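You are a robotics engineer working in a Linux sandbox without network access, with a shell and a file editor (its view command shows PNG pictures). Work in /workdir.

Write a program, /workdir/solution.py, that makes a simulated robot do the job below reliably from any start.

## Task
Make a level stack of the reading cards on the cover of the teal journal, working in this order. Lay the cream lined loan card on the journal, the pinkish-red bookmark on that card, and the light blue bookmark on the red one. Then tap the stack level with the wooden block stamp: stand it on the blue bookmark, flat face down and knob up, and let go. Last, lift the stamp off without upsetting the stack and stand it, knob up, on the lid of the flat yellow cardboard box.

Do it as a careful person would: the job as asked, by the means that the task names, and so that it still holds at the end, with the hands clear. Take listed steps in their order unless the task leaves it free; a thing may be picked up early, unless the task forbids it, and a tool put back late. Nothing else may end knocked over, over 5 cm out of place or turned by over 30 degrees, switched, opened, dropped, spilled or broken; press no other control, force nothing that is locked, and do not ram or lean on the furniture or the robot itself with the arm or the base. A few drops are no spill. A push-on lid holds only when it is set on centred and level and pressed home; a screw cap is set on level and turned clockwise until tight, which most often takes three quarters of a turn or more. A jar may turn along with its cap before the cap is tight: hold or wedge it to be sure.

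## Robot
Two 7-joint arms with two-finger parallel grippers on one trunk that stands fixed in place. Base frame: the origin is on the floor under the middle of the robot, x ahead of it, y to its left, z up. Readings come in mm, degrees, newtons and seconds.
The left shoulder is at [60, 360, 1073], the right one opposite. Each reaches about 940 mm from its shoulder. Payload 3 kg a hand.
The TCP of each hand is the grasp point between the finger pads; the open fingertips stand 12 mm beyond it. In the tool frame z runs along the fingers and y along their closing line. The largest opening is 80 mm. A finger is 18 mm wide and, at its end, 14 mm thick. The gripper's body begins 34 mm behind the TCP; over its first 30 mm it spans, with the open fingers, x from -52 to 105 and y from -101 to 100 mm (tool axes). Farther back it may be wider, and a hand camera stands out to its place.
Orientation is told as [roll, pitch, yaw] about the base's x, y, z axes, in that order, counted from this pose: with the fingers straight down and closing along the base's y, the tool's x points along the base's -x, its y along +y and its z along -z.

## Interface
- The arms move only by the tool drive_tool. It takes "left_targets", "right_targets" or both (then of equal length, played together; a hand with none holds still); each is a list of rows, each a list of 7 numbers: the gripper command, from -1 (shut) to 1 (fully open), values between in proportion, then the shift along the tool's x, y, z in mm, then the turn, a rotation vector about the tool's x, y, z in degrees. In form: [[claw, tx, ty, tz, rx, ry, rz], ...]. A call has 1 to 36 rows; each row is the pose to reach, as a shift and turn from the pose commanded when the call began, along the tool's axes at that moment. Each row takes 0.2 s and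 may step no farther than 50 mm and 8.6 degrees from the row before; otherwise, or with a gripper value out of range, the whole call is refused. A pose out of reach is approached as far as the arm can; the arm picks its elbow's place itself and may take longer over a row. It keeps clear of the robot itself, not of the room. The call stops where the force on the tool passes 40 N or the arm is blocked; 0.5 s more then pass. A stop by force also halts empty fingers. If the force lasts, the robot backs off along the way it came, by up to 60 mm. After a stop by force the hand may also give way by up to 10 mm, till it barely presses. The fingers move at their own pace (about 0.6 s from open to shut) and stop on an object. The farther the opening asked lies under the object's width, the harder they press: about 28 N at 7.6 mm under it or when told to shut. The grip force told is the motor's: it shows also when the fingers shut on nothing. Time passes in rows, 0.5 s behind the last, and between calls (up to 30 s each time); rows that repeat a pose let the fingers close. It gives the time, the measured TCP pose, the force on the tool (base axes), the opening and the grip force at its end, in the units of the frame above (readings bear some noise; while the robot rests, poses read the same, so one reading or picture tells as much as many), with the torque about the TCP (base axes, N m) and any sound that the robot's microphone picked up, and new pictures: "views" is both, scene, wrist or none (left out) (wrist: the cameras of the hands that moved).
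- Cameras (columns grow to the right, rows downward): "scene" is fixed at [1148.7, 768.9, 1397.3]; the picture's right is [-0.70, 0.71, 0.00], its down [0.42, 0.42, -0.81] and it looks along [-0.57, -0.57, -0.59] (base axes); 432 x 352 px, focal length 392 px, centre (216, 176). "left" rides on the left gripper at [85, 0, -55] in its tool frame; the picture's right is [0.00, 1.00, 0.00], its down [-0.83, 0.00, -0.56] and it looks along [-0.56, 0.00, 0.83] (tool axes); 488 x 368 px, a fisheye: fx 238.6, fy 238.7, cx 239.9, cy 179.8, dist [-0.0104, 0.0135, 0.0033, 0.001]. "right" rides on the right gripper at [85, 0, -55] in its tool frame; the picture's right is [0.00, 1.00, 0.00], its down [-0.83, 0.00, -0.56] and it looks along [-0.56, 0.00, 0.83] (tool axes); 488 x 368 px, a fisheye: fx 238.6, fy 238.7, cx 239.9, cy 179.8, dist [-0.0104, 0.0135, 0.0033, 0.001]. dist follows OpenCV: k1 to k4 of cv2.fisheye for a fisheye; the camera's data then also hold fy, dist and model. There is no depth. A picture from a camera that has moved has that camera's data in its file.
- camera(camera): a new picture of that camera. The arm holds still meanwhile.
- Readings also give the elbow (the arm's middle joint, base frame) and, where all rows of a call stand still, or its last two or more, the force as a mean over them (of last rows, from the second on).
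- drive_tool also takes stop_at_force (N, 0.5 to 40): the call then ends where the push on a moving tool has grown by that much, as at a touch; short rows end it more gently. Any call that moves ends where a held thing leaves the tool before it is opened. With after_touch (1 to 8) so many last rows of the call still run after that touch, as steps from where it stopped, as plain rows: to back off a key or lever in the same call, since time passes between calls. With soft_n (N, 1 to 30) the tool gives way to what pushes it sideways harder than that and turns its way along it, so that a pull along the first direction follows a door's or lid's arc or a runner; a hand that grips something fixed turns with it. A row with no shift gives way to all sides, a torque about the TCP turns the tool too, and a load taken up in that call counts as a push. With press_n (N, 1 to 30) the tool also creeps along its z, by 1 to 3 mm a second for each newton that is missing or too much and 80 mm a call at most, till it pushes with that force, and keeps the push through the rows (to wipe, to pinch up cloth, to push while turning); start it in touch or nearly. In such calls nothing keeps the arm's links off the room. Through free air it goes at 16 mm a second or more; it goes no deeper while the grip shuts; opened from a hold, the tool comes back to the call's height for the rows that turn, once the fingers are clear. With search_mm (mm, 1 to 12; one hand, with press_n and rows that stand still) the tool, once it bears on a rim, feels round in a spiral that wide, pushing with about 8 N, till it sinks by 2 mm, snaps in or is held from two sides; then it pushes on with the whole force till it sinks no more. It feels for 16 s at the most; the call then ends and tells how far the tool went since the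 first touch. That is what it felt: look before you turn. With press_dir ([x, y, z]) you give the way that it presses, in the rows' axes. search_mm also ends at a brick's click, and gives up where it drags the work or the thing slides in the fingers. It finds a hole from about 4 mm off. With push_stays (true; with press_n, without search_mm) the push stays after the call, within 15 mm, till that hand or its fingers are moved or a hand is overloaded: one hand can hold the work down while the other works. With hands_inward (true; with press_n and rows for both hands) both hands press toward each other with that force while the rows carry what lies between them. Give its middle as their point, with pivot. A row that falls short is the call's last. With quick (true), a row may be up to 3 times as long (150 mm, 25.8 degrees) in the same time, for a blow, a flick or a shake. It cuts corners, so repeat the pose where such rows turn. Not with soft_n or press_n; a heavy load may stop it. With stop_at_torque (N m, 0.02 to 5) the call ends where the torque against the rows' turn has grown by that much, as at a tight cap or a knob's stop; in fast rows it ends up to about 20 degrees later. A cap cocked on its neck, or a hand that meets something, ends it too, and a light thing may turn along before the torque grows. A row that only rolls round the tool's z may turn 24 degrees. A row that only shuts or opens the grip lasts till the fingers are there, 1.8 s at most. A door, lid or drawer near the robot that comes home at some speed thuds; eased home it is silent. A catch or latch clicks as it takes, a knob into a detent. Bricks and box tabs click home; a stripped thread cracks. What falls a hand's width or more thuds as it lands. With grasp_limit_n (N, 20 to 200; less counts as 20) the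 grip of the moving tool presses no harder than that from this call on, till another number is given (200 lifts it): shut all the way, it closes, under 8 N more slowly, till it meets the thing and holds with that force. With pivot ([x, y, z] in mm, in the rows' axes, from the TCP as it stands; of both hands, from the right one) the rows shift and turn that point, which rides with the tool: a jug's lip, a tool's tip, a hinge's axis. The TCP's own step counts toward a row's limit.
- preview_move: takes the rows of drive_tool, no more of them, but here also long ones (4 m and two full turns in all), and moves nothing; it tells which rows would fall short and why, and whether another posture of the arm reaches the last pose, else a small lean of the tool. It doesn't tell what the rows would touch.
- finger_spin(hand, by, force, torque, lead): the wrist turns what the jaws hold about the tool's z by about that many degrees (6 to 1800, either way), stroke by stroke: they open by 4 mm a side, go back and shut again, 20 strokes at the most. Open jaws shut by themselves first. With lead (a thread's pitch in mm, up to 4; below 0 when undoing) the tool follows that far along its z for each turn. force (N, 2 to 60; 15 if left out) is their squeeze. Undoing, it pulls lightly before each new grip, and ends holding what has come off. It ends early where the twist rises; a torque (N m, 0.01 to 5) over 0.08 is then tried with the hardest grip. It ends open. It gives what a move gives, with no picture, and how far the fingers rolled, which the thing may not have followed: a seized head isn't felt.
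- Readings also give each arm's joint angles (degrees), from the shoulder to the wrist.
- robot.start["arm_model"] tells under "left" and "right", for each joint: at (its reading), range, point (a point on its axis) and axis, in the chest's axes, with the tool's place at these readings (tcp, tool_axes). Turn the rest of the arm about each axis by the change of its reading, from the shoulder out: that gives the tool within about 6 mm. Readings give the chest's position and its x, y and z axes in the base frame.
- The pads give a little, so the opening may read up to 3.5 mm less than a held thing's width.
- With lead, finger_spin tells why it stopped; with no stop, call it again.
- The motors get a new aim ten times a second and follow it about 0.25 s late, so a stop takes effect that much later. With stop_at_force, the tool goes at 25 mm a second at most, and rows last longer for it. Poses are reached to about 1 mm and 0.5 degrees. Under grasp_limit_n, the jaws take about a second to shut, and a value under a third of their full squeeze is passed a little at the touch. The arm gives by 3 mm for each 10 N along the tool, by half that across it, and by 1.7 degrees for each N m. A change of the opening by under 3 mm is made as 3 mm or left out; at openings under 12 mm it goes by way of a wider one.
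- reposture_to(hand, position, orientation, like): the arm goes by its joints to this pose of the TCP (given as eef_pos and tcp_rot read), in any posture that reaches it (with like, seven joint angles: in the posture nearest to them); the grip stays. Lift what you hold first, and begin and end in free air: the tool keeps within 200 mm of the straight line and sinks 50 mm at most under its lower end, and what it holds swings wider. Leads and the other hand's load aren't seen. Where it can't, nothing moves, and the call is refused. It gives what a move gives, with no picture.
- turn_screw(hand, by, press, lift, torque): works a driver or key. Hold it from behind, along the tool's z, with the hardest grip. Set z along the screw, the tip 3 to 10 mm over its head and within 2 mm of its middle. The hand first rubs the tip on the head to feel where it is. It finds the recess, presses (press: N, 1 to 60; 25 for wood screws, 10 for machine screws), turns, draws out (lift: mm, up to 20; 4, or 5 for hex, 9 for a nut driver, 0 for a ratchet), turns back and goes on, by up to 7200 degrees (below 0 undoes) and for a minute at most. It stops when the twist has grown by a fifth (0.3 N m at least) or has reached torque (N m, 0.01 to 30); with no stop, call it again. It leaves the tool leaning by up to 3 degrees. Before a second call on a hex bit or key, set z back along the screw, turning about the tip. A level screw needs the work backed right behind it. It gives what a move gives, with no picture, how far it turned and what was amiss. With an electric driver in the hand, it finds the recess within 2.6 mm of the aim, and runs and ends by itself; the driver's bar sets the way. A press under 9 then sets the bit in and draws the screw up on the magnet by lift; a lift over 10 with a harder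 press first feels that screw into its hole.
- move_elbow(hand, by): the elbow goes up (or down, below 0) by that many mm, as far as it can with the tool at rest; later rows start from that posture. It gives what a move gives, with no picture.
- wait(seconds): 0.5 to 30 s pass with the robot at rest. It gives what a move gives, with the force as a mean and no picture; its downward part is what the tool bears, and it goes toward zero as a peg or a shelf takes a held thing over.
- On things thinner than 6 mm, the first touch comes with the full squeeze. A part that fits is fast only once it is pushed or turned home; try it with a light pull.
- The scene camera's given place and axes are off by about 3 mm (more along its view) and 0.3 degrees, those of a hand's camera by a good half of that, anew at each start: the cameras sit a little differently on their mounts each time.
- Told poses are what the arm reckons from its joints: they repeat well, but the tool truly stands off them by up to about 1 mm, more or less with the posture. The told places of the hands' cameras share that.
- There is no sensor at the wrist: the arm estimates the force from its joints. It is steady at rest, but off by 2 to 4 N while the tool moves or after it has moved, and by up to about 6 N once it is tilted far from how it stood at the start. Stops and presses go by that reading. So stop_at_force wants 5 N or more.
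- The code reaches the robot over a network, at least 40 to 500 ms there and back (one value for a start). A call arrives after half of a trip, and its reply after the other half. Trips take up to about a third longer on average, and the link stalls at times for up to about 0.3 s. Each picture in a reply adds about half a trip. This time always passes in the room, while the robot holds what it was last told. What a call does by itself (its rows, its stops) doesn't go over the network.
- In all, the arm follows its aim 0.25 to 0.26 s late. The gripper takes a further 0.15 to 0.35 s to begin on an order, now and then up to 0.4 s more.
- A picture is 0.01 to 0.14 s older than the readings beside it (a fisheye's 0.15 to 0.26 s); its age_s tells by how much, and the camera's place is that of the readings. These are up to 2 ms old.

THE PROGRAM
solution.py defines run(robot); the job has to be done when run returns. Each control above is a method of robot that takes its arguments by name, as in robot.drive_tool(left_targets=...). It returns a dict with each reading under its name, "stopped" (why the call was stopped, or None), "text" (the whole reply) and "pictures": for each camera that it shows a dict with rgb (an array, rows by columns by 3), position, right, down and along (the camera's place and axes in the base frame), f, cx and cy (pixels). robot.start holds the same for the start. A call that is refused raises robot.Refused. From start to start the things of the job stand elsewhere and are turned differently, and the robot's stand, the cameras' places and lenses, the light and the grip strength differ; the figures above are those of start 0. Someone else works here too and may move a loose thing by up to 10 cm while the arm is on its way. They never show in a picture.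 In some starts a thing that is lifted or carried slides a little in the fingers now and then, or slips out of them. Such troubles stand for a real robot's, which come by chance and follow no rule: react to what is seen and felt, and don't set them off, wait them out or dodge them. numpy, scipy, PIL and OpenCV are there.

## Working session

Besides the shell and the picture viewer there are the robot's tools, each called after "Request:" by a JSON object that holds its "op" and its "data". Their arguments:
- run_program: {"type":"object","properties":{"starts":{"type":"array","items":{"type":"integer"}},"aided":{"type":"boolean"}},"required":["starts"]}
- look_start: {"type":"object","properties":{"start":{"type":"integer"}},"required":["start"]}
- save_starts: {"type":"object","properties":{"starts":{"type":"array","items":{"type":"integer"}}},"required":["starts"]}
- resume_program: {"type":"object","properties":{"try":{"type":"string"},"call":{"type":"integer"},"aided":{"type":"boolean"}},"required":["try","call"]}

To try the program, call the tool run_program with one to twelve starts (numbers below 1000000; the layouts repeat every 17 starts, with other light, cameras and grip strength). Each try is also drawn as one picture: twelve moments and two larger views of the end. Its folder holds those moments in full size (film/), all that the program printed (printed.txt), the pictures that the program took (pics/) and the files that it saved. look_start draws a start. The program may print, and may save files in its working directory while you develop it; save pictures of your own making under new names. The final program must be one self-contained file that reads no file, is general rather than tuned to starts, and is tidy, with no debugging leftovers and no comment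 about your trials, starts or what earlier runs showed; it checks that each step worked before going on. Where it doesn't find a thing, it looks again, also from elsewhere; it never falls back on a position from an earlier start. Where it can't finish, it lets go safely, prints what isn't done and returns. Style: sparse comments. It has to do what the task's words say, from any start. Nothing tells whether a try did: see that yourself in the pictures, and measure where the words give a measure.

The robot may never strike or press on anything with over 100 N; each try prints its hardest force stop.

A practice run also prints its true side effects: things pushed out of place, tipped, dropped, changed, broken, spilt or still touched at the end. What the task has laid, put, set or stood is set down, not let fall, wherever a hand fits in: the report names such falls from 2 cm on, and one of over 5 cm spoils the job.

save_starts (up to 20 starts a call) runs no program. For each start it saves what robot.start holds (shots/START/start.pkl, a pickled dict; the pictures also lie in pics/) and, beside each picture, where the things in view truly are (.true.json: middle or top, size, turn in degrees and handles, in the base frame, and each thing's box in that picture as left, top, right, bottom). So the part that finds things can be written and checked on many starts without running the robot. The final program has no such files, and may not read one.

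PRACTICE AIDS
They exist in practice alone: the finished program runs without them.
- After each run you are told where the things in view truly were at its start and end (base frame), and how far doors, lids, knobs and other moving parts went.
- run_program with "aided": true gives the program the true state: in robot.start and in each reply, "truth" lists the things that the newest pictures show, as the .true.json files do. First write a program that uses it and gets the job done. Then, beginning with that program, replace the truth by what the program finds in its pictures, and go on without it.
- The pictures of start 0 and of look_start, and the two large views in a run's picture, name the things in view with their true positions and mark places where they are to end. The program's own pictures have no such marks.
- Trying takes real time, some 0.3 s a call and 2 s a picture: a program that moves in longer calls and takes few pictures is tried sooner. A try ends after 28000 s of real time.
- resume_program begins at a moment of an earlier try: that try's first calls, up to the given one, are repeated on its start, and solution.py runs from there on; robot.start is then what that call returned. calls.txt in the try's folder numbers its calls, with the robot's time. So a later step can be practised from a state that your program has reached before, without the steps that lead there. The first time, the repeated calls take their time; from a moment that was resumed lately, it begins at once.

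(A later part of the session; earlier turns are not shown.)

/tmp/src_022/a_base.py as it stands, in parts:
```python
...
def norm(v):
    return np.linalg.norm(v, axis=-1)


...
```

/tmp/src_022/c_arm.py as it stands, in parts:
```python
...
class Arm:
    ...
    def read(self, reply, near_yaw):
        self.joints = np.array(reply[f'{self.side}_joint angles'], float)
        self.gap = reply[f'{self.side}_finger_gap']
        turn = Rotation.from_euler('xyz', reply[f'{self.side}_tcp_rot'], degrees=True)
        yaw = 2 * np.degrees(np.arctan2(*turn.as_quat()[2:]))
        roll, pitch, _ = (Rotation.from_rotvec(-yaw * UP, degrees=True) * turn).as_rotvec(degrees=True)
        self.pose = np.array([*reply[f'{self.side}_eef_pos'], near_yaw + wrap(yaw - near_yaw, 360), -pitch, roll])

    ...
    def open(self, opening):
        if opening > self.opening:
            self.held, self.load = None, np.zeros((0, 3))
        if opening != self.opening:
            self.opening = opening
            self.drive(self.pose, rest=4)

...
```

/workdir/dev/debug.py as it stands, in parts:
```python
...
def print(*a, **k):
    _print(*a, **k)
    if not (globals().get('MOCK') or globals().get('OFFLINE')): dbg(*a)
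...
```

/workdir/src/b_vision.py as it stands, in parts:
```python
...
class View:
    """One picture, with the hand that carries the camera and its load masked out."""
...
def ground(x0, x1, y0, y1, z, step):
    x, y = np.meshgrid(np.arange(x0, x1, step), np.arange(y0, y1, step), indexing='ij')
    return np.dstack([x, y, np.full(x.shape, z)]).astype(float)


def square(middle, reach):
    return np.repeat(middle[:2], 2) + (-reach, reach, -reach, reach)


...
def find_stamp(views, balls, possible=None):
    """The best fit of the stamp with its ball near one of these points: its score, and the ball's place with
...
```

Request:
{"op": "run_program", "data": {"starts": [95,96,97,98,99,100,101,102,103,104,105,106]}}

```text
start 95: the program ran to its end; ended at 490 s after 248 calls; force stops 0; side effects: none; picture: runs/022_start95/film.png
truly, at the start (base frame, mm): loan card middle [722.0, 381.0, 760.0], turned 88.0 degrees; hand-bound journal middle [615.0, 171.0, 769.0], turned 149.0 degrees; wooden bookmark middle [725.0, -33.0, 761.0], turned 148.0 degrees; wooden bookmark middle [725.0, -161.0, 761.0], turned -154.0 degrees; rubber stamp middle [824.0, 102.0, 796.0], turned 13.0 degrees; book plate box middle [665.0, -329.0, 771.0], turned -37.0 degrees; press-on nail set middle [811.0, 320.0, 771.0], turned -85.0 degrees; press-on nail set middle [856.0, 324.0, 771.0], turned -81.0 degrees; press-on nail set middle [901.0, 328.0, 771.0], turned -77.0 degrees; badge press lever middle [943.0, 81.0, 1064.0], turned to -0.0 degrees (shut 0.0, open 70.0); tag embosser lever middle [933.0, -171.0, 979.0], turned to -0.0 degrees (shut 0.0, open 70.0); nail lamp 60 second button middle [968.0, 460.0, 852.0], slid to -0.0 (shut 0.0, open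 3.0)
truly, at the end (base frame, mm): loan card middle [618.0, 167.0, 778.0], turned 59.0 degrees; hand-bound journal middle [615.0, 171.0, 769.0], turned 149.0 degrees; wooden bookmark middle [619.0, 166.0, 780.0], turned -122.0 degrees; wooden bookmark middle [616.0, 166.0, 783.0], turned -122.0 degrees; rubber stamp middle [665.0, -330.0, 818.0], turned 61.0 degrees; book plate box middle [666.0, -329.0, 771.0], turned -37.0 degrees
truly, parts that move: badge press lever turns from 0 (shut) to 70 (open) degrees: -0 at the start, -0 to -0 on the way, -0 at the end; tag embosser lever turns from 0 (shut) to 70 (open) degrees: -0 at the start, -0 to -0 on the way, -0 at the end; nail lamp 60 second button slides from 0 (shut) to 3 (open) mm: -0 at the start, -0 to -0 on the way, -0 at the end; badge press ram slides from -1 (shut) to 34 (open) mm: -0 at the start, -0 to -0 on the way, -0 at the end; badge press die slide slides from 0 (shut) to 65 (open) mm: 0 at the start, 0 to 0 on the way, 0 at the end; nail lamp 30 second button slides from 0 (shut) to 3 (open) mm: -0 at the start, -0 to -0 on the way, -0 at the end; nail lamp tray slides from 0 (shut) to 120 (open) mm: 0 at the start, 0 to 0 on the way, 0 at the end; photo printer ribbon lid turns from 0 (shut) to 100 (open) degrees: -0 at the start, -0 to -0 on the way, -0 at the end
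Setback: the blue slipped from the fingers
Setback: the stamp slipped from the fingers

start 96: the program ran to its end; ended at 531 s after 264 calls; force stops 0; side effects: none; picture: runs/022_start96/film.png
truly, at the start (base frame, mm): loan card middle [566.0, 507.0, 760.0], turned 104.0 degrees; hand-bound journal middle [645.0, 249.0, 769.0], turned 106.0 degrees; wooden bookmark middle [598.0, 36.0, 761.0], turned -29.0 degrees; wooden bookmark middle [578.0, -75.0, 761.0], turned 35.0 degrees; rubber stamp middle [761.0, 135.0, 796.0], turned -124.0 degrees; book plate box middle [708.0, -252.0, 771.0], turned 53.0 degrees; tag embosser lever middle [878.0, -138.0, 979.0], turned to -0.0 degrees (shut 0.0, open 70.0); press-on nail set middle [776.0, 357.0, 771.0], turned -87.0 degrees; press-on nail set middle [821.0, 359.0, 771.0], turned -83.0 degrees; leather tag middle [839.0, -235.0, 762.0], turned -87.0 degrees; tag embosser ram middle [893.0, -137.0, 824.0], slid to -0.0 (shut -1.0, open 30.0); press-on nail set middle [866.0, 362.0, 771.0], turned -79.0 degrees; badge middle [806.0, -12.0, 763.0], turned -87.0 degrees; badge press lever middle [898.0, 113.0, 1064.0], turned to -0.0 degrees (shut 0.0, open 70.0); leather tag middle [933.0, -230.0, 762.0], turned -82.0 degrees; badge middle [874.0, -8.0, 763.0], turned -78.0 degrees
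truly, at the end (base frame, mm): loan card middle [643.0, 250.0, 778.0], turned 16.0 degrees; hand-bound journal middle [645.0, 249.0, 769.0], turned 106.0 degrees; wooden bookmark middle [644.0, 248.0, 780.0], turned 16.0 degrees; wooden bookmark middle [642.0, 249.0, 783.0], turned 17.0 degrees; rubber stamp middle [710.0, -251.0, 818.0], turned 113.0 degrees; book plate box middle [708.0, -252.0, 771.0], turned 53.0 degrees
truly, parts that move: tag embosser lever turns from 0 (shut) to 70 (open) degrees: -0 at the start, -0 to -0 on the way, -0 at the end; tag embosser ram slides from -1 (shut) to 30 (open) mm: -0 at the start, -0 to -0 on the way, -0 at the end; badge press lever turns from 0 (shut) to 70 (open) degrees: -0 at the start, -0 to -0 on the way, -0 at the end; book press hand wheel turns from 0 (shut) to 1080 (open) degrees: 0 at the start, 0 to 0 on the way, 0 at the end; badge press ram slides from -1 (shut) to 34 (open) mm: -0 at the start, -0 to -0 on the way, -0 at the end; badge press die slide slides from 0 (shut) to 65 (open) mm: 0 at the start, 0 to 0 on the way, 0 at the end; nail lamp 60 second button slides from 0 (shut) to 3 (open) mm: -0 at the start, -0 to -0 on the way, -0 at the end; nail lamp 30 second button slides from 0 (shut) to 3 (open) mm: -0 at the start, -0 to -0 on the way, -0 at the end
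Setback: the fingers met something beside the blue
Setback: the blue slipped from the fingers
Setback: the stamp slipped from the fingers

start 97: the program ran to its end; ended at 388 s after 180 calls; force stops 1, the hardest at 40 N; side effects: none; picture: runs/022_start97/film.png
truly, at the start (base frame, mm): loan card middle [707.0, 427.0, 760.0], turned -70.0 degrees; hand-bound journal middle [695.0, 105.0, 769.0], turned -107.0 degrees; wooden bookmark middle [622.0, -101.0, 761.0], turned 81.0 degrees; wooden bookmark middle [751.0, -145.0, 761.0], turned 86.0 degrees; rubber stamp middle [838.0, 325.0, 796.0], turned -61.0 degrees; book plate box middle [589.0, -341.0, 771.0], turned -129.0 degrees; tag embosser lever middle [881.0, -284.0, 979.0], turned to -0.0 degrees (shut 0.0, open 70.0); badge middle [825.0, -150.0, 763.0], turned -94.0 degrees; tag embosser ram middle [897.0, -285.0, 824.0], slid to -0.0 (shut -1.0, open 30.0); leather tag middle [831.0, -376.0, 762.0], turned -94.0 degrees; badge middle [893.0, -154.0, 763.0], turned -85.0 degrees; badge press lever middle [931.0, -37.0, 1064.0], turned to -0.0 degrees (shut 0.0, open 70.0); badge press ram middle [952.0, -38.0, 853.0], slid to -0.0 (shut -1.0, open 34.0); badge middle [961.0, -159.0, 763.0], turned -76.0 degrees; press-on nail set middle [839.0, 220.0, 771.0], turned -94.0 degrees; leather tag middle [926.0, -382.0, 762.0], turned -89.0 degrees
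truly, at the end (base frame, mm): loan card middle [695.0, 102.0, 778.0], turned -21.0 degrees; hand-bound journal middle [695.0, 105.0, 769.0], turned -107.0 degrees; wooden bookmark middle [696.0, 103.0, 780.0], turned -21.0 degrees; wooden bookmark middle [691.0, 106.0, 783.0], turned 156.0 degrees; rubber stamp middle [588.0, -341.0, 818.0], turned -158.0 degrees; book plate box middle [588.0, -341.0, 771.0], turned -129.0 degrees
truly, parts that move: tag embosser lever turns from 0 (shut) to 70 (open) degrees: -0 at the start, -0 to -0 on the way, -0 at the end; tag embosser ram slides from -1 (shut) to 30 (open) mm: -0 at the start, -0 to -0 on the way, -0 at the end; badge press lever turns from 0 (shut) to 70 (open) degrees: -0 at the start, -0 to -0 on the way, -0 at the end; badge press ram slides from -1 (shut) to 34 (open) mm: -0 at the start, -0 to -0 on the way, -0 at the end; badge press die slide slides from 0 (shut) to 65 (open) mm: 0 at the start, 0 to 0 on the way, 0 at the end; nail lamp 60 second button slides from 0 (shut) to 3 (open) mm: -0 at the start, -0 to -0 on the way, -0 at the end; book press hand wheel turns from 0 (shut) to 1080 (open) degrees: 0 at the start, 0 to 0 on the way, 0 at the end; book press platen slides from -1 (shut) to 40 (open) mm: 0 at the start, 0 to 0 on the way, 0 at the end

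start 98: the program ran to its end; ended at 398 s after 173 calls; force stops 2, the hardest at 40 N; side effects: none; picture: runs/022_start98/film.png
truly, at the start (base frame, mm): loan card middle [530.0, 473.0, 760.0], turned 144.0 degrees; hand-bound journal middle [615.0, 194.0, 769.0], turned -172.0 degrees; wooden bookmark middle [594.0, -6.0, 761.0], turned 93.0 degrees; wooden bookmark middle [750.0, -124.0, 761.0], turned -172.0 degrees; rubber stamp middle [678.0, 68.0, 796.0], turned -174.0 degrees; book plate box middle [612.0, -250.0, 771.0], turned 172.0 degrees; badge press lever middle [896.0, 120.0, 1064.0], turned to -0.0 degrees (shut 0.0, open 70.0); press-on nail set middle [760.0, 355.0, 771.0], turned -83.0 degrees; tag embosser lever middle [891.0, -133.0, 979.0], turned to -0.0 degrees (shut 0.0, open 70.0); press-on nail set middle [805.0, 361.0, 771.0], turned -79.0 degrees; badge press ram middle [918.0, 122.0, 853.0], slid to -0.0 (shut -1.0, open 34.0); press-on nail set middle [849.0, 366.0, 771.0], turned -75.0 degrees; leather tag middle [858.0, -232.0, 762.0], turned -83.0 degrees; badge press die slide middle [911.0, 121.0, 787.0], slid to 0.0 (shut 0.0, open 65.0); badge middle [812.0, -11.0, 763.0], turned -83.0 degrees
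truly, at the end (base frame, mm): loan card middle [616.0, 197.0, 778.0], turned 97.0 degrees; hand-bound journal middle [615.0, 194.0, 769.0], turned -172.0 degrees; wooden bookmark middle [617.0, 197.0, 780.0], turned 97.0 degrees; wooden bookmark middle [619.0, 197.0, 783.0], turned -82.0 degrees; rubber stamp middle [613.0, -249.0, 818.0], turned 172.0 degrees; book plate box middle [613.0, -251.0, 771.0], turned 172.0 degrees
truly, parts that move: badge press lever turns from 0 (shut) to 70 (open) degrees: -0 at the start, -0 to -0 on the way, -0 at the end; tag embosser lever turns from 0 (shut) to 70 (open) degrees: -0 at the start, -0 to -0 on the way, -0 at the end; badge press ram slides from -1 (shut) to 34 (open) mm: -0 at the start, -0 to -0 on the way, -0 at the end; badge press die slide slides from 0 (shut) to 65 (open) mm: 0 at the start, 0 to 0 on the way, 0 at the end; nail lamp 60 second button slides from 0 (shut) to 3 (open) mm: -0 at the start, -0 to -0 on the way, -0 at the end; nail lamp 30 second button slides from 0 (shut) to 3 (open) mm: -0 at the start, -0 to -0 on the way, -0 at the end; nail lamp tray slides from 0 (shut) to 120 (open) mm: 0 at the start, 0 to 0 on the way, 0 at the end; photo printer ribbon lid turns from 0 (shut) to 100 (open) degrees: -0 at the start, -0 to -0 on the way, -0 at the end

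start 99: the program ran to its end; ended at 381 s after 169 calls; force stops 0; side effects: none; picture: runs/022_start99/film.png
truly, at the start (base frame, mm): loan card middle [762.0, 467.0, 760.0], turned 103.0 degrees; hand-bound journal middle [652.0, 279.0, 769.0], turned 136.0 degrees; wooden bookmark middle [789.0, 65.0, 761.0], turned 107.0 degrees; wooden bookmark middle [627.0, -81.0, 761.0], turned -94.0 degrees; rubber stamp middle [836.0, 192.0, 796.0], turned 113.0 degrees; book plate box middle [717.0, -75.0, 771.0], turned -179.0 degrees; press-on nail set middle [809.0, 287.0, 771.0], turned -88.0 degrees; badge middle [832.0, -82.0, 763.0], turned -88.0 degrees; press-on nail set middle [854.0, 289.0, 771.0], turned -84.0 degrees; tag embosser lever middle [901.0, -210.0, 979.0], turned to -0.0 degrees (shut 0.0, open 70.0); press-on nail set middle [899.0, 291.0, 771.0], turned -80.0 degrees; badge middle [900.0, -80.0, 763.0], turned -79.0 degrees; badge press lever middle [926.0, 41.0, 1064.0], turned to -0.0 degrees (shut 0.0, open 70.0); tag embosser ram middle [917.0, -209.0, 824.0], slid to -0.0 (shut -1.0, open 30.0); badge press ram middle [948.0, 42.0, 853.0], slid to -0.0 (shut -1.0, open 34.0); leather tag middle [860.0, -306.0, 762.0], turned -88.0 degrees
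truly, at the end (base frame, mm): loan card middle [650.0, 283.0, 778.0], turned 57.0 degrees; hand-bound journal middle [652.0, 279.0, 769.0], turned 136.0 degrees; wooden bookmark middle [648.0, 286.0, 780.0], turned 57.0 degrees; wooden bookmark middle [641.0, 283.0, 783.0], turned -123.0 degrees; rubber stamp middle [716.0, -75.0, 818.0], turned 57.0 degrees; book plate box middle [717.0, -75.0, 771.0], turned -179.0 degrees
truly, parts that move: tag embosser lever turns from 0 (shut) to 70 (open) degrees: -0 at the start, -0 to -0 on the way, -0 at the end; badge press lever turns from 0 (shut) to 70 (open) degrees: -0 at the start, -0 to -0 on the way, -0 at the end; tag embosser ram slides from -1 (shut) to 30 (open) mm: -0 at the start, -0 to -0 on the way, -0 at the end; badge press ram slides from -1 (shut) to 34 (open) mm: -0 at the start, -0 to -0 on the way, -0 at the end; badge press die slide slides from 0 (shut) to 65 (open) mm: 0 at the start, 0 to 0 on the way, 0 at the end; nail lamp 60 second button slides from 0 (shut) to 3 (open) mm: -0 at the start, -0 to -0 on the way, -0 at the end; nail lamp 30 second button slides from 0 (shut) to 3 (open) mm: -0 at the start, -0 to -0 on the way, -0 at the end; book press hand wheel turns from 0 (shut) to 1080 (open) degrees: 0 at the start, 0 to 0 on the way, 0 at the end

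start 100: the program ran to its end; ended at 471 s after 232 calls; force stops 0; side effects: none; picture: runs/022_start100/film.png
truly, at the start (base frame, mm): loan card middle [657.0, 466.0, 760.0], turned 75.0 degrees; hand-bound journal middle [648.0, 194.0, 769.0], turned 90.0 degrees; wooden bookmark middle [583.0, 50.0, 761.0], turned -64.0 degrees; wooden bookmark middle [649.0, -228.0, 761.0], turned 150.0 degrees; rubber stamp middle [746.0, 369.0, 796.0], turned 83.0 degrees; book plate box middle [842.0, -377.0, 771.0], turned -58.0 degrees; press-on nail set middle [795.0, 356.0, 771.0], turned -84.0 degrees; tag embosser lever middle [924.0, -132.0, 979.0], turned to -0.0 degrees (shut 0.0, open 70.0); press-on nail set middle [840.0, 361.0, 771.0], turned -80.0 degrees; badge press lever middle [930.0, 120.0, 1064.0], turned to -0.0 degrees (shut 0.0, open 70.0); badge middle [846.0, -10.0, 763.0], turned -84.0 degrees; press-on nail set middle [884.0, 366.0, 771.0], turned -76.0 degrees
truly, at the end (base frame, mm): loan card middle [652.0, 195.0, 778.0], turned -1.0 degrees; hand-bound journal middle [648.0, 194.0, 769.0], turned 90.0 degrees; wooden bookmark middle [651.0, 193.0, 780.0], turned 0.0 degrees; wooden bookmark middle [650.0, 191.0, 783.0], turned 179.0 degrees; rubber stamp middle [838.0, -382.0, 818.0], turned 93.0 degrees; book plate box middle [842.0, -377.0, 771.0], turned -58.0 degrees
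truly, parts that move: tag embosser lever turns from 0 (shut) to 70 (open) degrees: -0 at the start, -0 to -0 on the way, -0 at the end; badge press lever turns from 0 (shut) to 70 (open) degrees: -0 at the start, -0 to -0 on the way, -0 at the end; badge press ram slides from -1 (shut) to 34 (open) mm: -0 at the start, -0 to -0 on the way, -0 at the end; badge press die slide slides from 0 (shut) to 65 (open) mm: 0 at the start, 0 to 0 on the way, 0 at the end; nail lamp 60 second button slides from 0 (shut) to 3 (open) mm: -0 at the start, -0 to -0 on the way, -0 at the end; nail lamp 30 second button slides from 0 (shut) to 3 (open) mm: -0 at the start, -0 to -0 on the way, -0 at the end; nail lamp tray slides from 0 (shut) to 120 (open) mm: 0 at the start, 0 to 0 on the way, 0 at the end; photo printer ribbon lid turns from 0 (shut) to 100 (open) degrees: -0 at the start, -0 to -0 on the way, -0 at the end
Setback: the card slipped from the fingers
Setback: the blue slipped from the fingers

start 101: the program ran to its end; ended at 421 s after 215 calls; force stops 1, the hardest at 40 N; side effects: none; picture: runs/022_start101/film.png
truly, at the start (base frame, mm): loan card middle [708.0, 402.0, 760.0], turned -157.0 degrees; hand-bound journal middle [653.0, 242.0, 769.0], turned 127.0 degrees; wooden bookmark middle [630.0, -84.0, 761.0], turned 155.0 degrees; wooden bookmark middle [580.0, -180.0, 761.0], turned -173.0 degrees; rubber stamp middle [835.0, -91.0, 796.0], turned 75.0 degrees; book plate box middle [640.0, -300.0, 771.0], turned -108.0 degrees; tag embosser lever middle [870.0, -312.0, 979.0], turned to -0.0 degrees (shut 0.0, open 70.0); badge middle [819.0, -176.0, 763.0], turned -96.0 degrees; tag embosser ram middle [885.0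, -313.0, 824.0], slid to -0.0 (shut -1.0, open 30.0); leather tag middle [815.0, -402.0, 762.0], turned -96.0 degrees; badge middle [886.0, -183.0, 763.0], turned -87.0 degrees; badge press lever middle [929.0, -67.0, 1064.0], turned to -0.0 degrees (shut 0.0, open 70.0); leather tag middle [910.0, -411.0, 762.0], turned -91.0 degrees; badge press ram middle [951.0, -69.0, 853.0], slid to -0.0 (shut -1.0, open 34.0); badge middle [954.0, -190.0, 763.0], turned -78.0 degrees; badge press die slide middle [944.0, -68.0, 787.0], slid to 0.0 (shut 0.0, open 65.0)
truly, at the end (base frame, mm): loan card middle [653.0, 246.0, 778.0], turned 41.0 degrees; hand-bound journal middle [653.0, 242.0, 769.0], turned 127.0 degrees; wooden bookmark middle [653.0, 244.0, 780.0], turned 41.0 degrees; wooden bookmark middle [652.0, 246.0, 783.0], turned 41.0 degrees; rubber stamp middle [633.0, -298.0, 818.0], turned 128.0 degrees; book plate box middle [640.0, -300.0, 771.0], turned -108.0 degrees
truly, parts that move: tag embosser lever turns from 0 (shut) to 70 (open) degrees: -0 at the start, -0 to -0 on the way, -0 at the end; tag embosser ram slides from -1 (shut) to 30 (open) mm: -0 at the start, -0 to -0 on the way, -0 at the end; badge press lever turns from 0 (shut) to 70 (open) degrees: -0 at the start, -0 to -0 on the way, -0 at the end; badge press ram slides from -1 (shut) to 34 (open) mm: -0 at the start, -0 to -0 on the way, -0 at the end; badge press die slide slides from 0 (shut) to 65 (open) mm: 0 at the start, 0 to 0 on the way, 0 at the end; nail lamp 60 second button slides from 0 (shut) to 3 (open) mm: -0 at the start, -0 to -0 on the way, -0 at the end; nail lamp 30 second button slides from 0 (shut) to 3 (open) mm: -0 at the start, -0 to -0 on the way, -0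 at the end; book press hand wheel turns from 0 (shut) to 1080 (open) degrees: 0 at the start, 0 to 0 on the way, 0 at the end
Setback: the fingers met something beside the blue

start 102: the program ran to its end; ended at 339 s after 166 calls; force stops 1, the hardest at 43 N; side effects: none; picture: runs/022_start102/film.png
truly, at the start (base frame, mm): loan card middle [584.0, 507.0, 760.0], turned 117.0 degrees; hand-bound journal middle [674.0, 190.0, 769.0], turned -137.0 degrees; wooden bookmark middle [663.0, -33.0, 761.0], turned 132.0 degrees; wooden bookmark middle [623.0, -285.0, 761.0], turned -65.0 degrees; rubber stamp middle [871.0, 451.0, 796.0], turned 42.0 degrees; book plate box middle [787.0, -142.0, 771.0], turned 3.0 degrees; tag embosser lever middle [941.0, -147.0, 979.0], turned to -0.0 degrees (shut 0.0, open 70.0); leather tag middle [906.0, -246.0, 762.0], turned -84.0 degrees; badge middle [864.0, -24.0, 763.0], turned -84.0 degrees
truly, at the end (base frame, mm): loan card middle [673.0, 190.0, 778.0], turned 132.0 degrees; hand-bound journal middle [674.0, 190.0, 769.0], turned -137.0 degrees; wooden bookmark middle [672.0, 189.0, 780.0], turned 133.0 degrees; wooden bookmark middle [671.0, 187.0, 783.0], turned -47.0 degrees; rubber stamp middle [785.0, -141.0, 818.0], turned -58.0 degrees; book plate box middle [788.0, -143.0, 771.0], turned 3.0 degrees
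truly, parts that move: tag embosser lever turns from 0 (shut) to 70 (open) degrees: -0 at the start, -0 to -0 on the way, -0 at the end; badge press lever turns from 0 (shut) to 70 (open) degrees: -0 at the start, -0 to -0 on the way, -0 at the end; badge press ram slides from -1 (shut) to 34 (open) mm: -0 at the start, -0 to -0 on the way, -0 at the end; badge press die slide slides from 0 (shut) to 65 (open) mm: 0 at the start, 0 to 0 on the way, 0 at the end; nail lamp 60 second button slides from 0 (shut) to 3 (open) mm: -0 at the start, -0 to -0 on the way, -0 at the end; nail lamp 30 second button slides from 0 (shut) to 3 (open) mm: -0 at the start, -0 to -0 on the way, -0 at the end; nail lamp tray slides from 0 (shut) to 120 (open) mm: 0 at the start, 0 to 0 on the way, 0 at the end; tag embosser ram slides from -1 (shut) to 30 (open) mm: -0 at the start, -0 to -0 on the way, -0 at the end

start 103: the program ran to its end; ended at 329 s after 159 calls; force stops 0; side effects: none; picture: runs/022_start103/film.png
truly, at the start (base frame, mm): loan card middle [729.0, 492.0, 760.0], turned 121.0 degrees; hand-bound journal middle [598.0, 61.0, 769.0], turned 24.0 degrees; wooden bookmark middle [596.0, -91.0, 761.0], turned 0.0 degrees; wooden bookmark middle [590.0, -194.0, 761.0], turned 128.0 degrees; rubber stamp middle [883.0, 119.0, 796.0], turned -136.0 degrees; book plate box middle [735.0, -437.0, 771.0], turned 123.0 degrees; tag embosser lever middle [863.0, -251.0, 979.0], turned to -0.0 degrees (shut 0.0, open 70.0); tag embosser ram middle [878.0, -252.0, 824.0], slid to -0.0 (shut -1.0, open 30.0); press-on nail set middle [822.0, 253.0, 771.0], turned -94.0 degrees; badge middle [807.0, -117.0, 763.0], turned -94.0 degrees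; leather tag middle [812.0, -343.0, 762.0], turned -94.0 degrees; badge press lever middle [913.0, -4.0, 1064.0], turned to -0.0 degrees (shut 0.0, open 70.0); press-on nail set middle [867.0, 250.0, 771.0], turned -90.0 degrees; badge middle [875.0, -122.0, 763.0], turned -85.0 degrees; press-on nail set middle [912.0, 246.0, 771.0], turned -86.0 degrees; leather tag middle [906.0, -350.0, 762.0], turned -89.0 degrees
truly, at the end (base frame, mm): loan card middle [600.0, 60.0, 778.0], turned 114.0 degrees; hand-bound journal middle [598.0, 61.0, 769.0], turned 24.0 degrees; wooden bookmark middle [598.0, 59.0, 780.0], turned -66.0 degrees; wooden bookmark middle [598.0, 59.0, 783.0], turned 113.0 degrees; rubber stamp middle [729.0, -442.0, 818.0], turned -26.0 degrees; book plate box middle [735.0, -437.0, 771.0], turned 123.0 degrees
truly, parts that move: tag embosser lever turns from 0 (shut) to 70 (open) degrees: -0 at the start, -0 to -0 on the way, -0 at the end; tag embosser ram slides from -1 (shut) to 30 (open) mm: -0 at the start, -0 to -0 on the way, -0 at the end; badge press lever turns from 0 (shut) to 70 (open) degrees: -0 at the start, -0 to -0 on the way, -0 at the end; badge press ram slides from -1 (shut) to 34 (open) mm: -0 at the start, -0 to -0 on the way, -0 at the end; badge press die slide slides from 0 (shut) to 65 (open) mm: 0 at the start, 0 to 0 on the way, 0 at the end; nail lamp 60 second button slides from 0 (shut) to 3 (open) mm: -0 at the start, -0 to -0 on the way, -0 at the end; nail lamp 30 second button slides from 0 (shut) to 3 (open) mm: -0 at the start, -0 to -0 on the way, -0 at the end; book press hand wheel turns from 0 (shut) to 1080 (open) degrees: 0 at the start, 0 to 0 on the way, 0 at the end

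start 104: the program ran to its end; ended at 373 s after 184 calls; force stops 0; side effects: none; picture: runs/022_start104/film.png
truly, at the start (base frame, mm): loan card middle [608.0, 291.0, 760.0], turned -142.0 degrees; hand-bound journal middle [583.0, 38.0, 769.0], turned -168.0 degrees; wooden bookmark middle [730.0, -98.0, 761.0], turned 81.0 degrees; wooden bookmark middle [614.0, -247.0, 761.0], turned -125.0 degrees; rubber stamp middle [781.0, 82.0, 796.0], turned -140.0 degrees; book plate box middle [708.0, -484.0, 771.0], turned 22.0 degrees; press-on nail set middle [800.0, 286.0, 771.0], turned -86.0 degrees; badge press lever middle [928.0, 45.0, 1064.0], turned to -0.0 degrees (shut 0.0, open 70.0); press-on nail set middle [845.0, 289.0, 771.0], turned -82.0 degrees; badge press ram middle [949.0, 46.0, 853.0], slid to -0.0 (shut -1.0, open 34.0); press-on nail set middle [890.0, 293.0, 771.0], turned -78.0 degrees; badge middle [839.0, -82.0, 763.0], turned -86.0 degrees; badge press die slide middle [942.0, 46.0, 787.0], slid to 0.0 (shut 0.0, open 65.0); badge middle [906.0, -77.0, 763.0], turned -77.0 degrees; tag embosser lever middle [913.0, -207.0, 979.0], turned to -0.0 degrees (shut 0.0, open 70.0); nail lamp 60 second button middle [960.0, 423.0, 852.0], slid to -0.0 (shut 0.0, open 3.0)
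truly, at the end (base frame, mm): loan card middle [581.0, 35.0, 778.0], turned -84.0 degrees; hand-bound journal middle [583.0, 38.0, 769.0], turned -168.0 degrees; wooden bookmark middle [581.0, 36.0, 780.0], turned 95.0 degrees; wooden bookmark middle [582.0, 37.0, 783.0], turned -86.0 degrees; rubber stamp middle [708.0, -484.0, 818.0], turned 144.0 degrees; book plate box middle [708.0, -484.0, 771.0], turned 22.0 degrees
truly, parts that move: badge press lever turns from 0 (shut) to 70 (open) degrees: -0 at the start, -0 to -0 on the way, -0 at the end; badge press ram slides from -1 (shut) to 34 (open) mm: -0 at the start, -0 to -0 on the way, -0 at the end; badge press die slide slides from 0 (shut) to 65 (open) mm: 0 at the start, 0 to 0 on the way, 0 at the end; tag embosser lever turns from 0 (shut) to 70 (open) degrees: -0 at the start, -0 to -0 on the way, -0 at the end; nail lamp 60 second button slides from 0 (shut) to 3 (open) mm: -0 at the start, -0 to -0 on the way, -0 at the end; nail lamp 30 second button slides from 0 (shut) to 3 (open) mm: -0 at the start, -0 to -0 on the way, -0 at the end; nail lamp tray slides from 0 (shut) to 120 (open) mm: 0 at the start, 0 to 0 on the way, 0 at the end; photo printer ribbon lid turns from 0 (shut) to 100 (open) degrees: -0 at the start, -0 to -0 on the way, -0 at the end

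start 105: the program ran to its end; ended at 287 s after 134 calls; force stops 0; side effects: none; picture: runs/022_start105/film.png
truly, at the start (base frame, mm): loan card middle [698.0, 347.0, 760.0], turned 164.0 degrees; hand-bound journal middle [680.0, -44.0, 769.0], turned 172.0 degrees; wooden bookmark middle [560.0, 49.0, 761.0], turned 94.0 degrees; wooden bookmark middle [658.0, -194.0, 761.0], turned 117.0 degrees; rubber stamp middle [871.0, 282.0, 796.0], turned -151.0 degrees; book plate box middle [664.0, -464.0, 771.0], turned 124.0 degrees; tag embosser lever middle [856.0, -319.0, 979.0], turned to -0.0 degrees (shut 0.0, open 70.0); badge middle [804.0, -184.0, 763.0], turned -96.0 degrees; press-on nail set middle [830.0, 186.0, 771.0], turned -96.0 degrees; badge press lever middle [914.0, -74.0, 1064.0], turned to -0.0 degrees (shut 0.0, open 70.0); tag embosser ram middle [871.0, -321.0, 824.0], slid to -0.0 (shut -1.0, open 30.0); press-on nail set middle [875.0, 181.0, 771.0], turned -92.0 degrees; leather tag middle [802.0, -410.0, 762.0], turned -96.0 degrees; badge middle [872.0, -190.0, 763.0], turned -87.0 degrees
truly, at the end (base frame, mm): loan card middle [683.0, -45.0, 778.0], turned 82.0 degrees; hand-bound journal middle [680.0, -44.0, 769.0], turned 172.0 degrees; wooden bookmark middle [680.0, -46.0, 780.0], turned 82.0 degrees; wooden bookmark middle [679.0, -45.0, 783.0], turned 83.0 degrees; rubber stamp middle [661.0, -464.0, 818.0], turned 95.0 degrees; book plate box middle [664.0, -463.0, 771.0], turned 124.0 degrees
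truly, parts that move: tag embosser lever turns from 0 (shut) to 70 (open) degrees: -0 at the start, -0 to -0 on the way, -0 at the end; badge press lever turns from 0 (shut) to 70 (open) degrees: -0 at the start, -0 to -0 on the way, -0 at the end; tag embosser ram slides from -1 (shut) to 30 (open) mm: -0 at the start, -0 to -0 on the way, -0 at the end; badge press ram slides from -1 (shut) to 34 (open) mm: -0 at the start, -0 to -0 on the way, -0 at the end; nail lamp 60 second button slides from 0 (shut) to 3 (open) mm: -0 at the start, -0 to -0 on the way, -0 at the end; badge press die slide slides from 0 (shut) to 65 (open) mm: 0 at the start, 0 to 0 on the way, 0 at the end; nail lamp 30 second button slides from 0 (shut) to 3 (open) mm: -0 at the start, -0 to -0 on the way, -0 at the end; book press hand wheel turns from 0 (shut) to 1080 (open) degrees: 0 at the start, 0 to 0 on the way, 0 at the end

start 106: the program ran to its end; ended at 349 s after 166 calls; force stops 1, the hardest at 46 N; side effects: none; picture: runs/022_start106/film.png
truly, at the start (base frame, mm): loan card middle [728.0, 483.0, 760.0], turned -45.0 degrees; hand-bound journal middle [646.0, 172.0, 769.0], turned 177.0 degrees; wooden bookmark middle [745.0, 149.0, 761.0], turned 93.0 degrees; wooden bookmark middle [697.0, -178.0, 761.0], turned 116.0 degrees; rubber stamp middle [791.0, 144.0, 796.0], turned 175.0 degrees; book plate box middle [661.0, -404.0, 771.0], turned 92.0 degrees; tag embosser lever middle [885.0, -196.0, 979.0], turned to -0.0 degrees (shut 0.0, open 70.0); press-on nail set middle [780.0, 299.0, 771.0], turned -87.0 degrees; badge middle [812.0, -70.0, 763.0], turned -87.0 degrees; tag embosser ram middle [900.0, -195.0, 824.0], slid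 to -0.0 (shut -1.0, open 30.0); press-on nail set middle [825.0, 301.0, 771.0], turned -83.0 degrees; leather tag middle [846.0, -294.0, 762.0], turned -87.0 degrees; badge middle [880.0, -66.0, 763.0], turned -78.0 degrees; press-on nail set middle [870.0, 304.0, 771.0], turned -79.0 degrees; badge press lever middle [903.0, 56.0, 1064.0], turned to -0.0 degrees (shut 0.0, open 70.0); nail lamp 60 second button middle [942.0, 434.0, 852.0], slid to -0.0 (shut 0.0, open 3.0)
truly, at the end (base frame, mm): loan card middle [648.0, 172.0, 778.0], turned -93.0 degrees; hand-bound journal middle [646.0, 172.0, 769.0], turned 177.0 degrees; wooden bookmark middle [647.0, 169.0, 780.0], turned 86.0 degrees; wooden bookmark middle [645.0, 164.0, 783.0], turned 86.0 degrees; rubber stamp middle [657.0, -405.0, 818.0], turned 100.0 degrees; book plate box middle [661.0, -404.0, 771.0], turned 92.0 degrees
truly, parts that move: tag embosser lever turns from 0 (shut) to 70 (open) degrees: -0 at the start, -0 to -0 on the way, -0 at the end; tag embosser ram slides from -1 (shut) to 30 (open) mm: -0 at the start, -0 to -0 on the way, -0 at the end; badge press lever turns from 0 (shut) to 70 (open) degrees: -0 at the start, -0 to -0 on the way, -0 at the end; nail lamp 60 second button slides from 0 (shut) to 3 (open) mm: -0 at the start, -0 to -0 on the way, -0 at the end; badge press ram slides from -1 (shut) to 34 (open) mm: -0 at the start, -0 to -0 on the way, -0 at the end; badge press die slide slides from 0 (shut) to 65 (open) mm: 0 at the start, 0 to 0 on the way, 0 at the end; nail lamp 30 second button slides from 0 (shut) to 3 (open) mm: -0 at the start, -0 to -0 on the way, -0 at the end; book press hand wheel turns from 0 (shut) to 1080 (open) degrees: 0 at the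 start, 0 to 0 on the way, 0 at the end
```

```bash
cd /workdir; cmp solution.py runs/022_start95/solution.py && echo same; tail -42 runs/022_start105/calls.txt | cut -c1-150; ls runs/022_start105/pics | tail -8; cat runs/022_start105/pics/$(ls runs/022_start105/pics | grep json | tail -1) | head -c 600
```

```text
same
93 189.3 s camera
94 193.8 s drive_tool
95 197.1 s drive_tool
96 199.0 s drive_tool
97 199.1 s camera
98 200.5 s drive_tool
99 203.6 s drive_tool
100 206.2 s drive_tool
101 207.8 s drive_tool
102 213.1 s drive_tool
103 218.0 s drive_tool
104 218.2 s camera
105 219.3 s drive_tool
106 220.6 s drive_tool
107 222.7 s drive_tool
108 223.6 s drive_tool
109 225.7 s drive_tool
110 228.0 s drive_tool
111 228.2 s camera
112 238.1 s drive_tool
113 241.8 s drive_tool
114 243.7 s reposture_to
115 248.6 s drive_tool
116 250.7 s drive_tool
117 251.0 s camera
118 253.4 s drive_tool
119 256.5 s drive_tool
120 258.8 s drive_tool
121 260.3 s drive_tool
122 263.6 s drive_tool
123 266.8 s drive_tool
124 267.0 s camera
125 268.1 s drive_tool
126 269.2 s drive_tool
127 271.5 s drive_tool
128 272.4 s drive_tool
129 274.5 s drive_tool
130 276.8 s drive_tool
131 276.9 s camera
132 281.6 s drive_tool
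133 281.8 s camera
134 286.9 s drive_tool
146_right.json
146_right.png
154_right.json
154_right.png
161_right.json
161_right.png
164_right.json
164_right.png
{"position": [589.8, -35.1, 920.7], "right": [0.1011, 0.9948, -0.0004], "down": [0.8199, -0.0831, 0.5665], "along": [0.5635, -0.0576, -0.8241], "f": 238.6, "cx": 239.9, "cy": 179.8, "fy": 238.7, "dist": [-0.0104, 0.0135, 0.0033, 0.001], "model": "fisheye", "age_s": 0.193}
```

View /workdir/runs/022_start99/film.png

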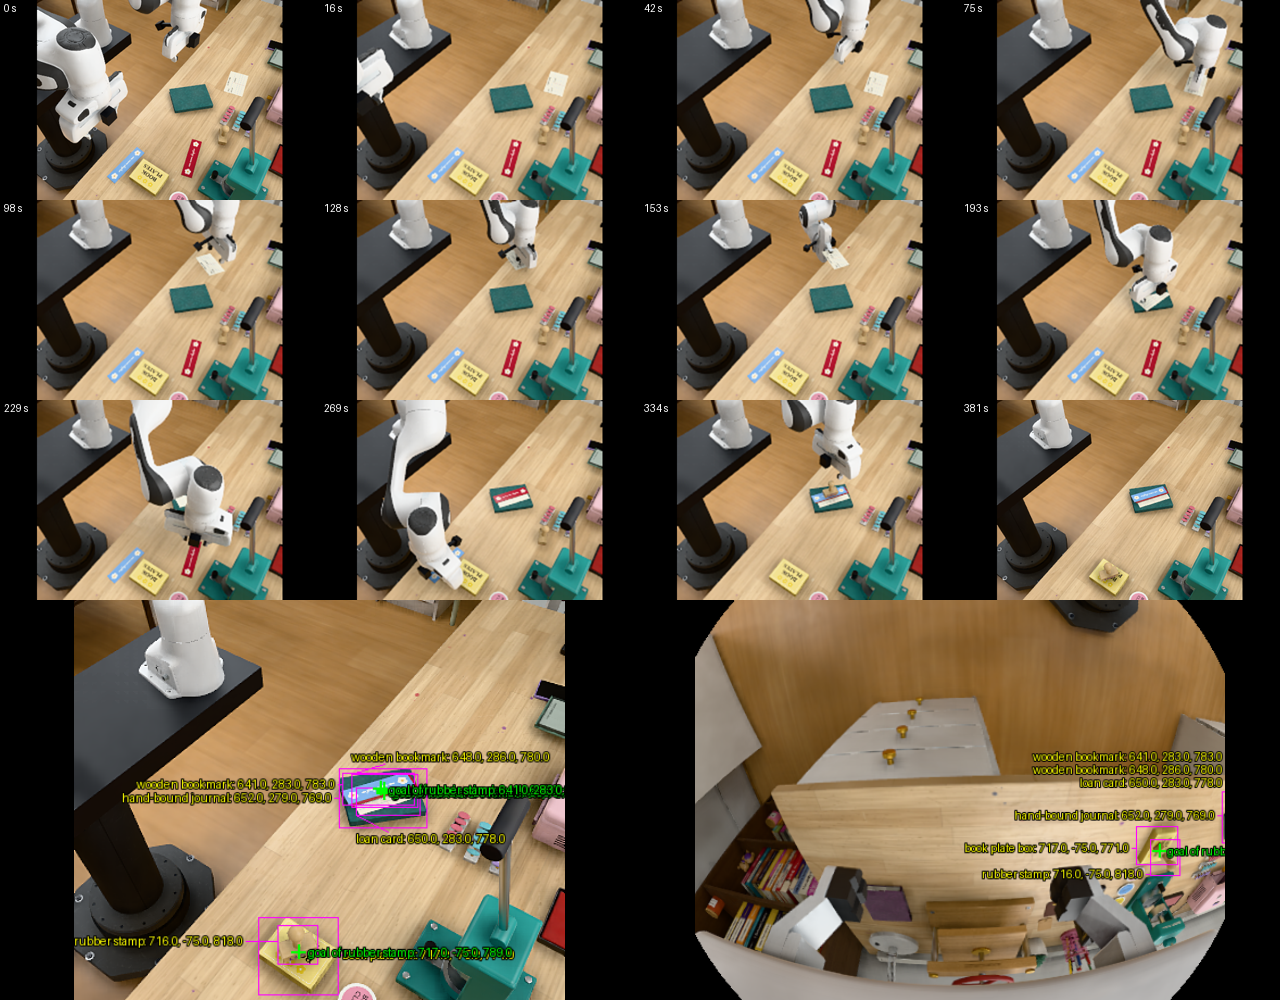

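```bash
cd /workdir && cat > dev/taps.py <<'E'
__name__='x'
exec(open('/workdir/dev/lib.py').read()); import json
dbg=lambda *a:0
blue={95:(616,166),96:(642,249),97:(691,106),98:(619,197),99:(641,283),100:(650,191),101:(652,246),102:(671,187),103:(598,59),104:(582,37),105:(679,-45),106:(645,164)}
S=Image.new('RGB',(4*366,3*276))
for k,(n,at) in enumerate(blue.items()):
    best=(0,None,None); ball=np.array([*at,844.])
    for f in sorted(glob.glob(f'/workdir/runs/022_start{n}/pics/*t.json'))[-30:]:
        p=json.load(open(f)); p['rgb']=np.asarray(Image.open(f[:-4]+'png').convert('RGB'))
        if not 125<norm(np.array(p['position'])-ball)<190: continue
        s,q=find_stamp([View(p)],ground(*square(ball,14),844,2).reshape(-1,3))
        if s>best[0]: best=(s,f,q)
    print(n,round(best[0],2),best[1][-14:],'off the middle of the blue one by',norm(best[2][:2]-at).round(1))
    S.paste(Image.open(best[1][:-4]+'png').resize((366,276)),(366*(k%4),276*(k//4)))
S.save('/workdir/dev/o.png')
E
OMP_NUM_THREADS=1 python3 dev/taps.py
```

```text
95 0.69 /222_left.json off the middle of the blue one by 3.9
96 0.71 /282_left.json off the middle of the blue one by 1.0
97 0.72 /192_left.json off the middle of the blue one by 4.3
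98 0.63 /178_left.json off the middle of the blue one by 0.7
99 0.54 /184_left.json off the middle of the blue one by 2.5
100 0.66 /236_left.json off the middle of the blue one by 1.6
101 0.68 /224_left.json off the middle of the blue one by 6.4
102 0.64 /178_left.json off the middle of the blue one by 4.5
103 0.61 166_right.json off the middle of the blue one by 4.5
104 0.62 198_right.json off the middle of the blue one by 3.9
105 0.66 146_right.json off the middle of the blue one by 6.5
106 0.67 177_right.json off the middle of the blue one by 1.6
```

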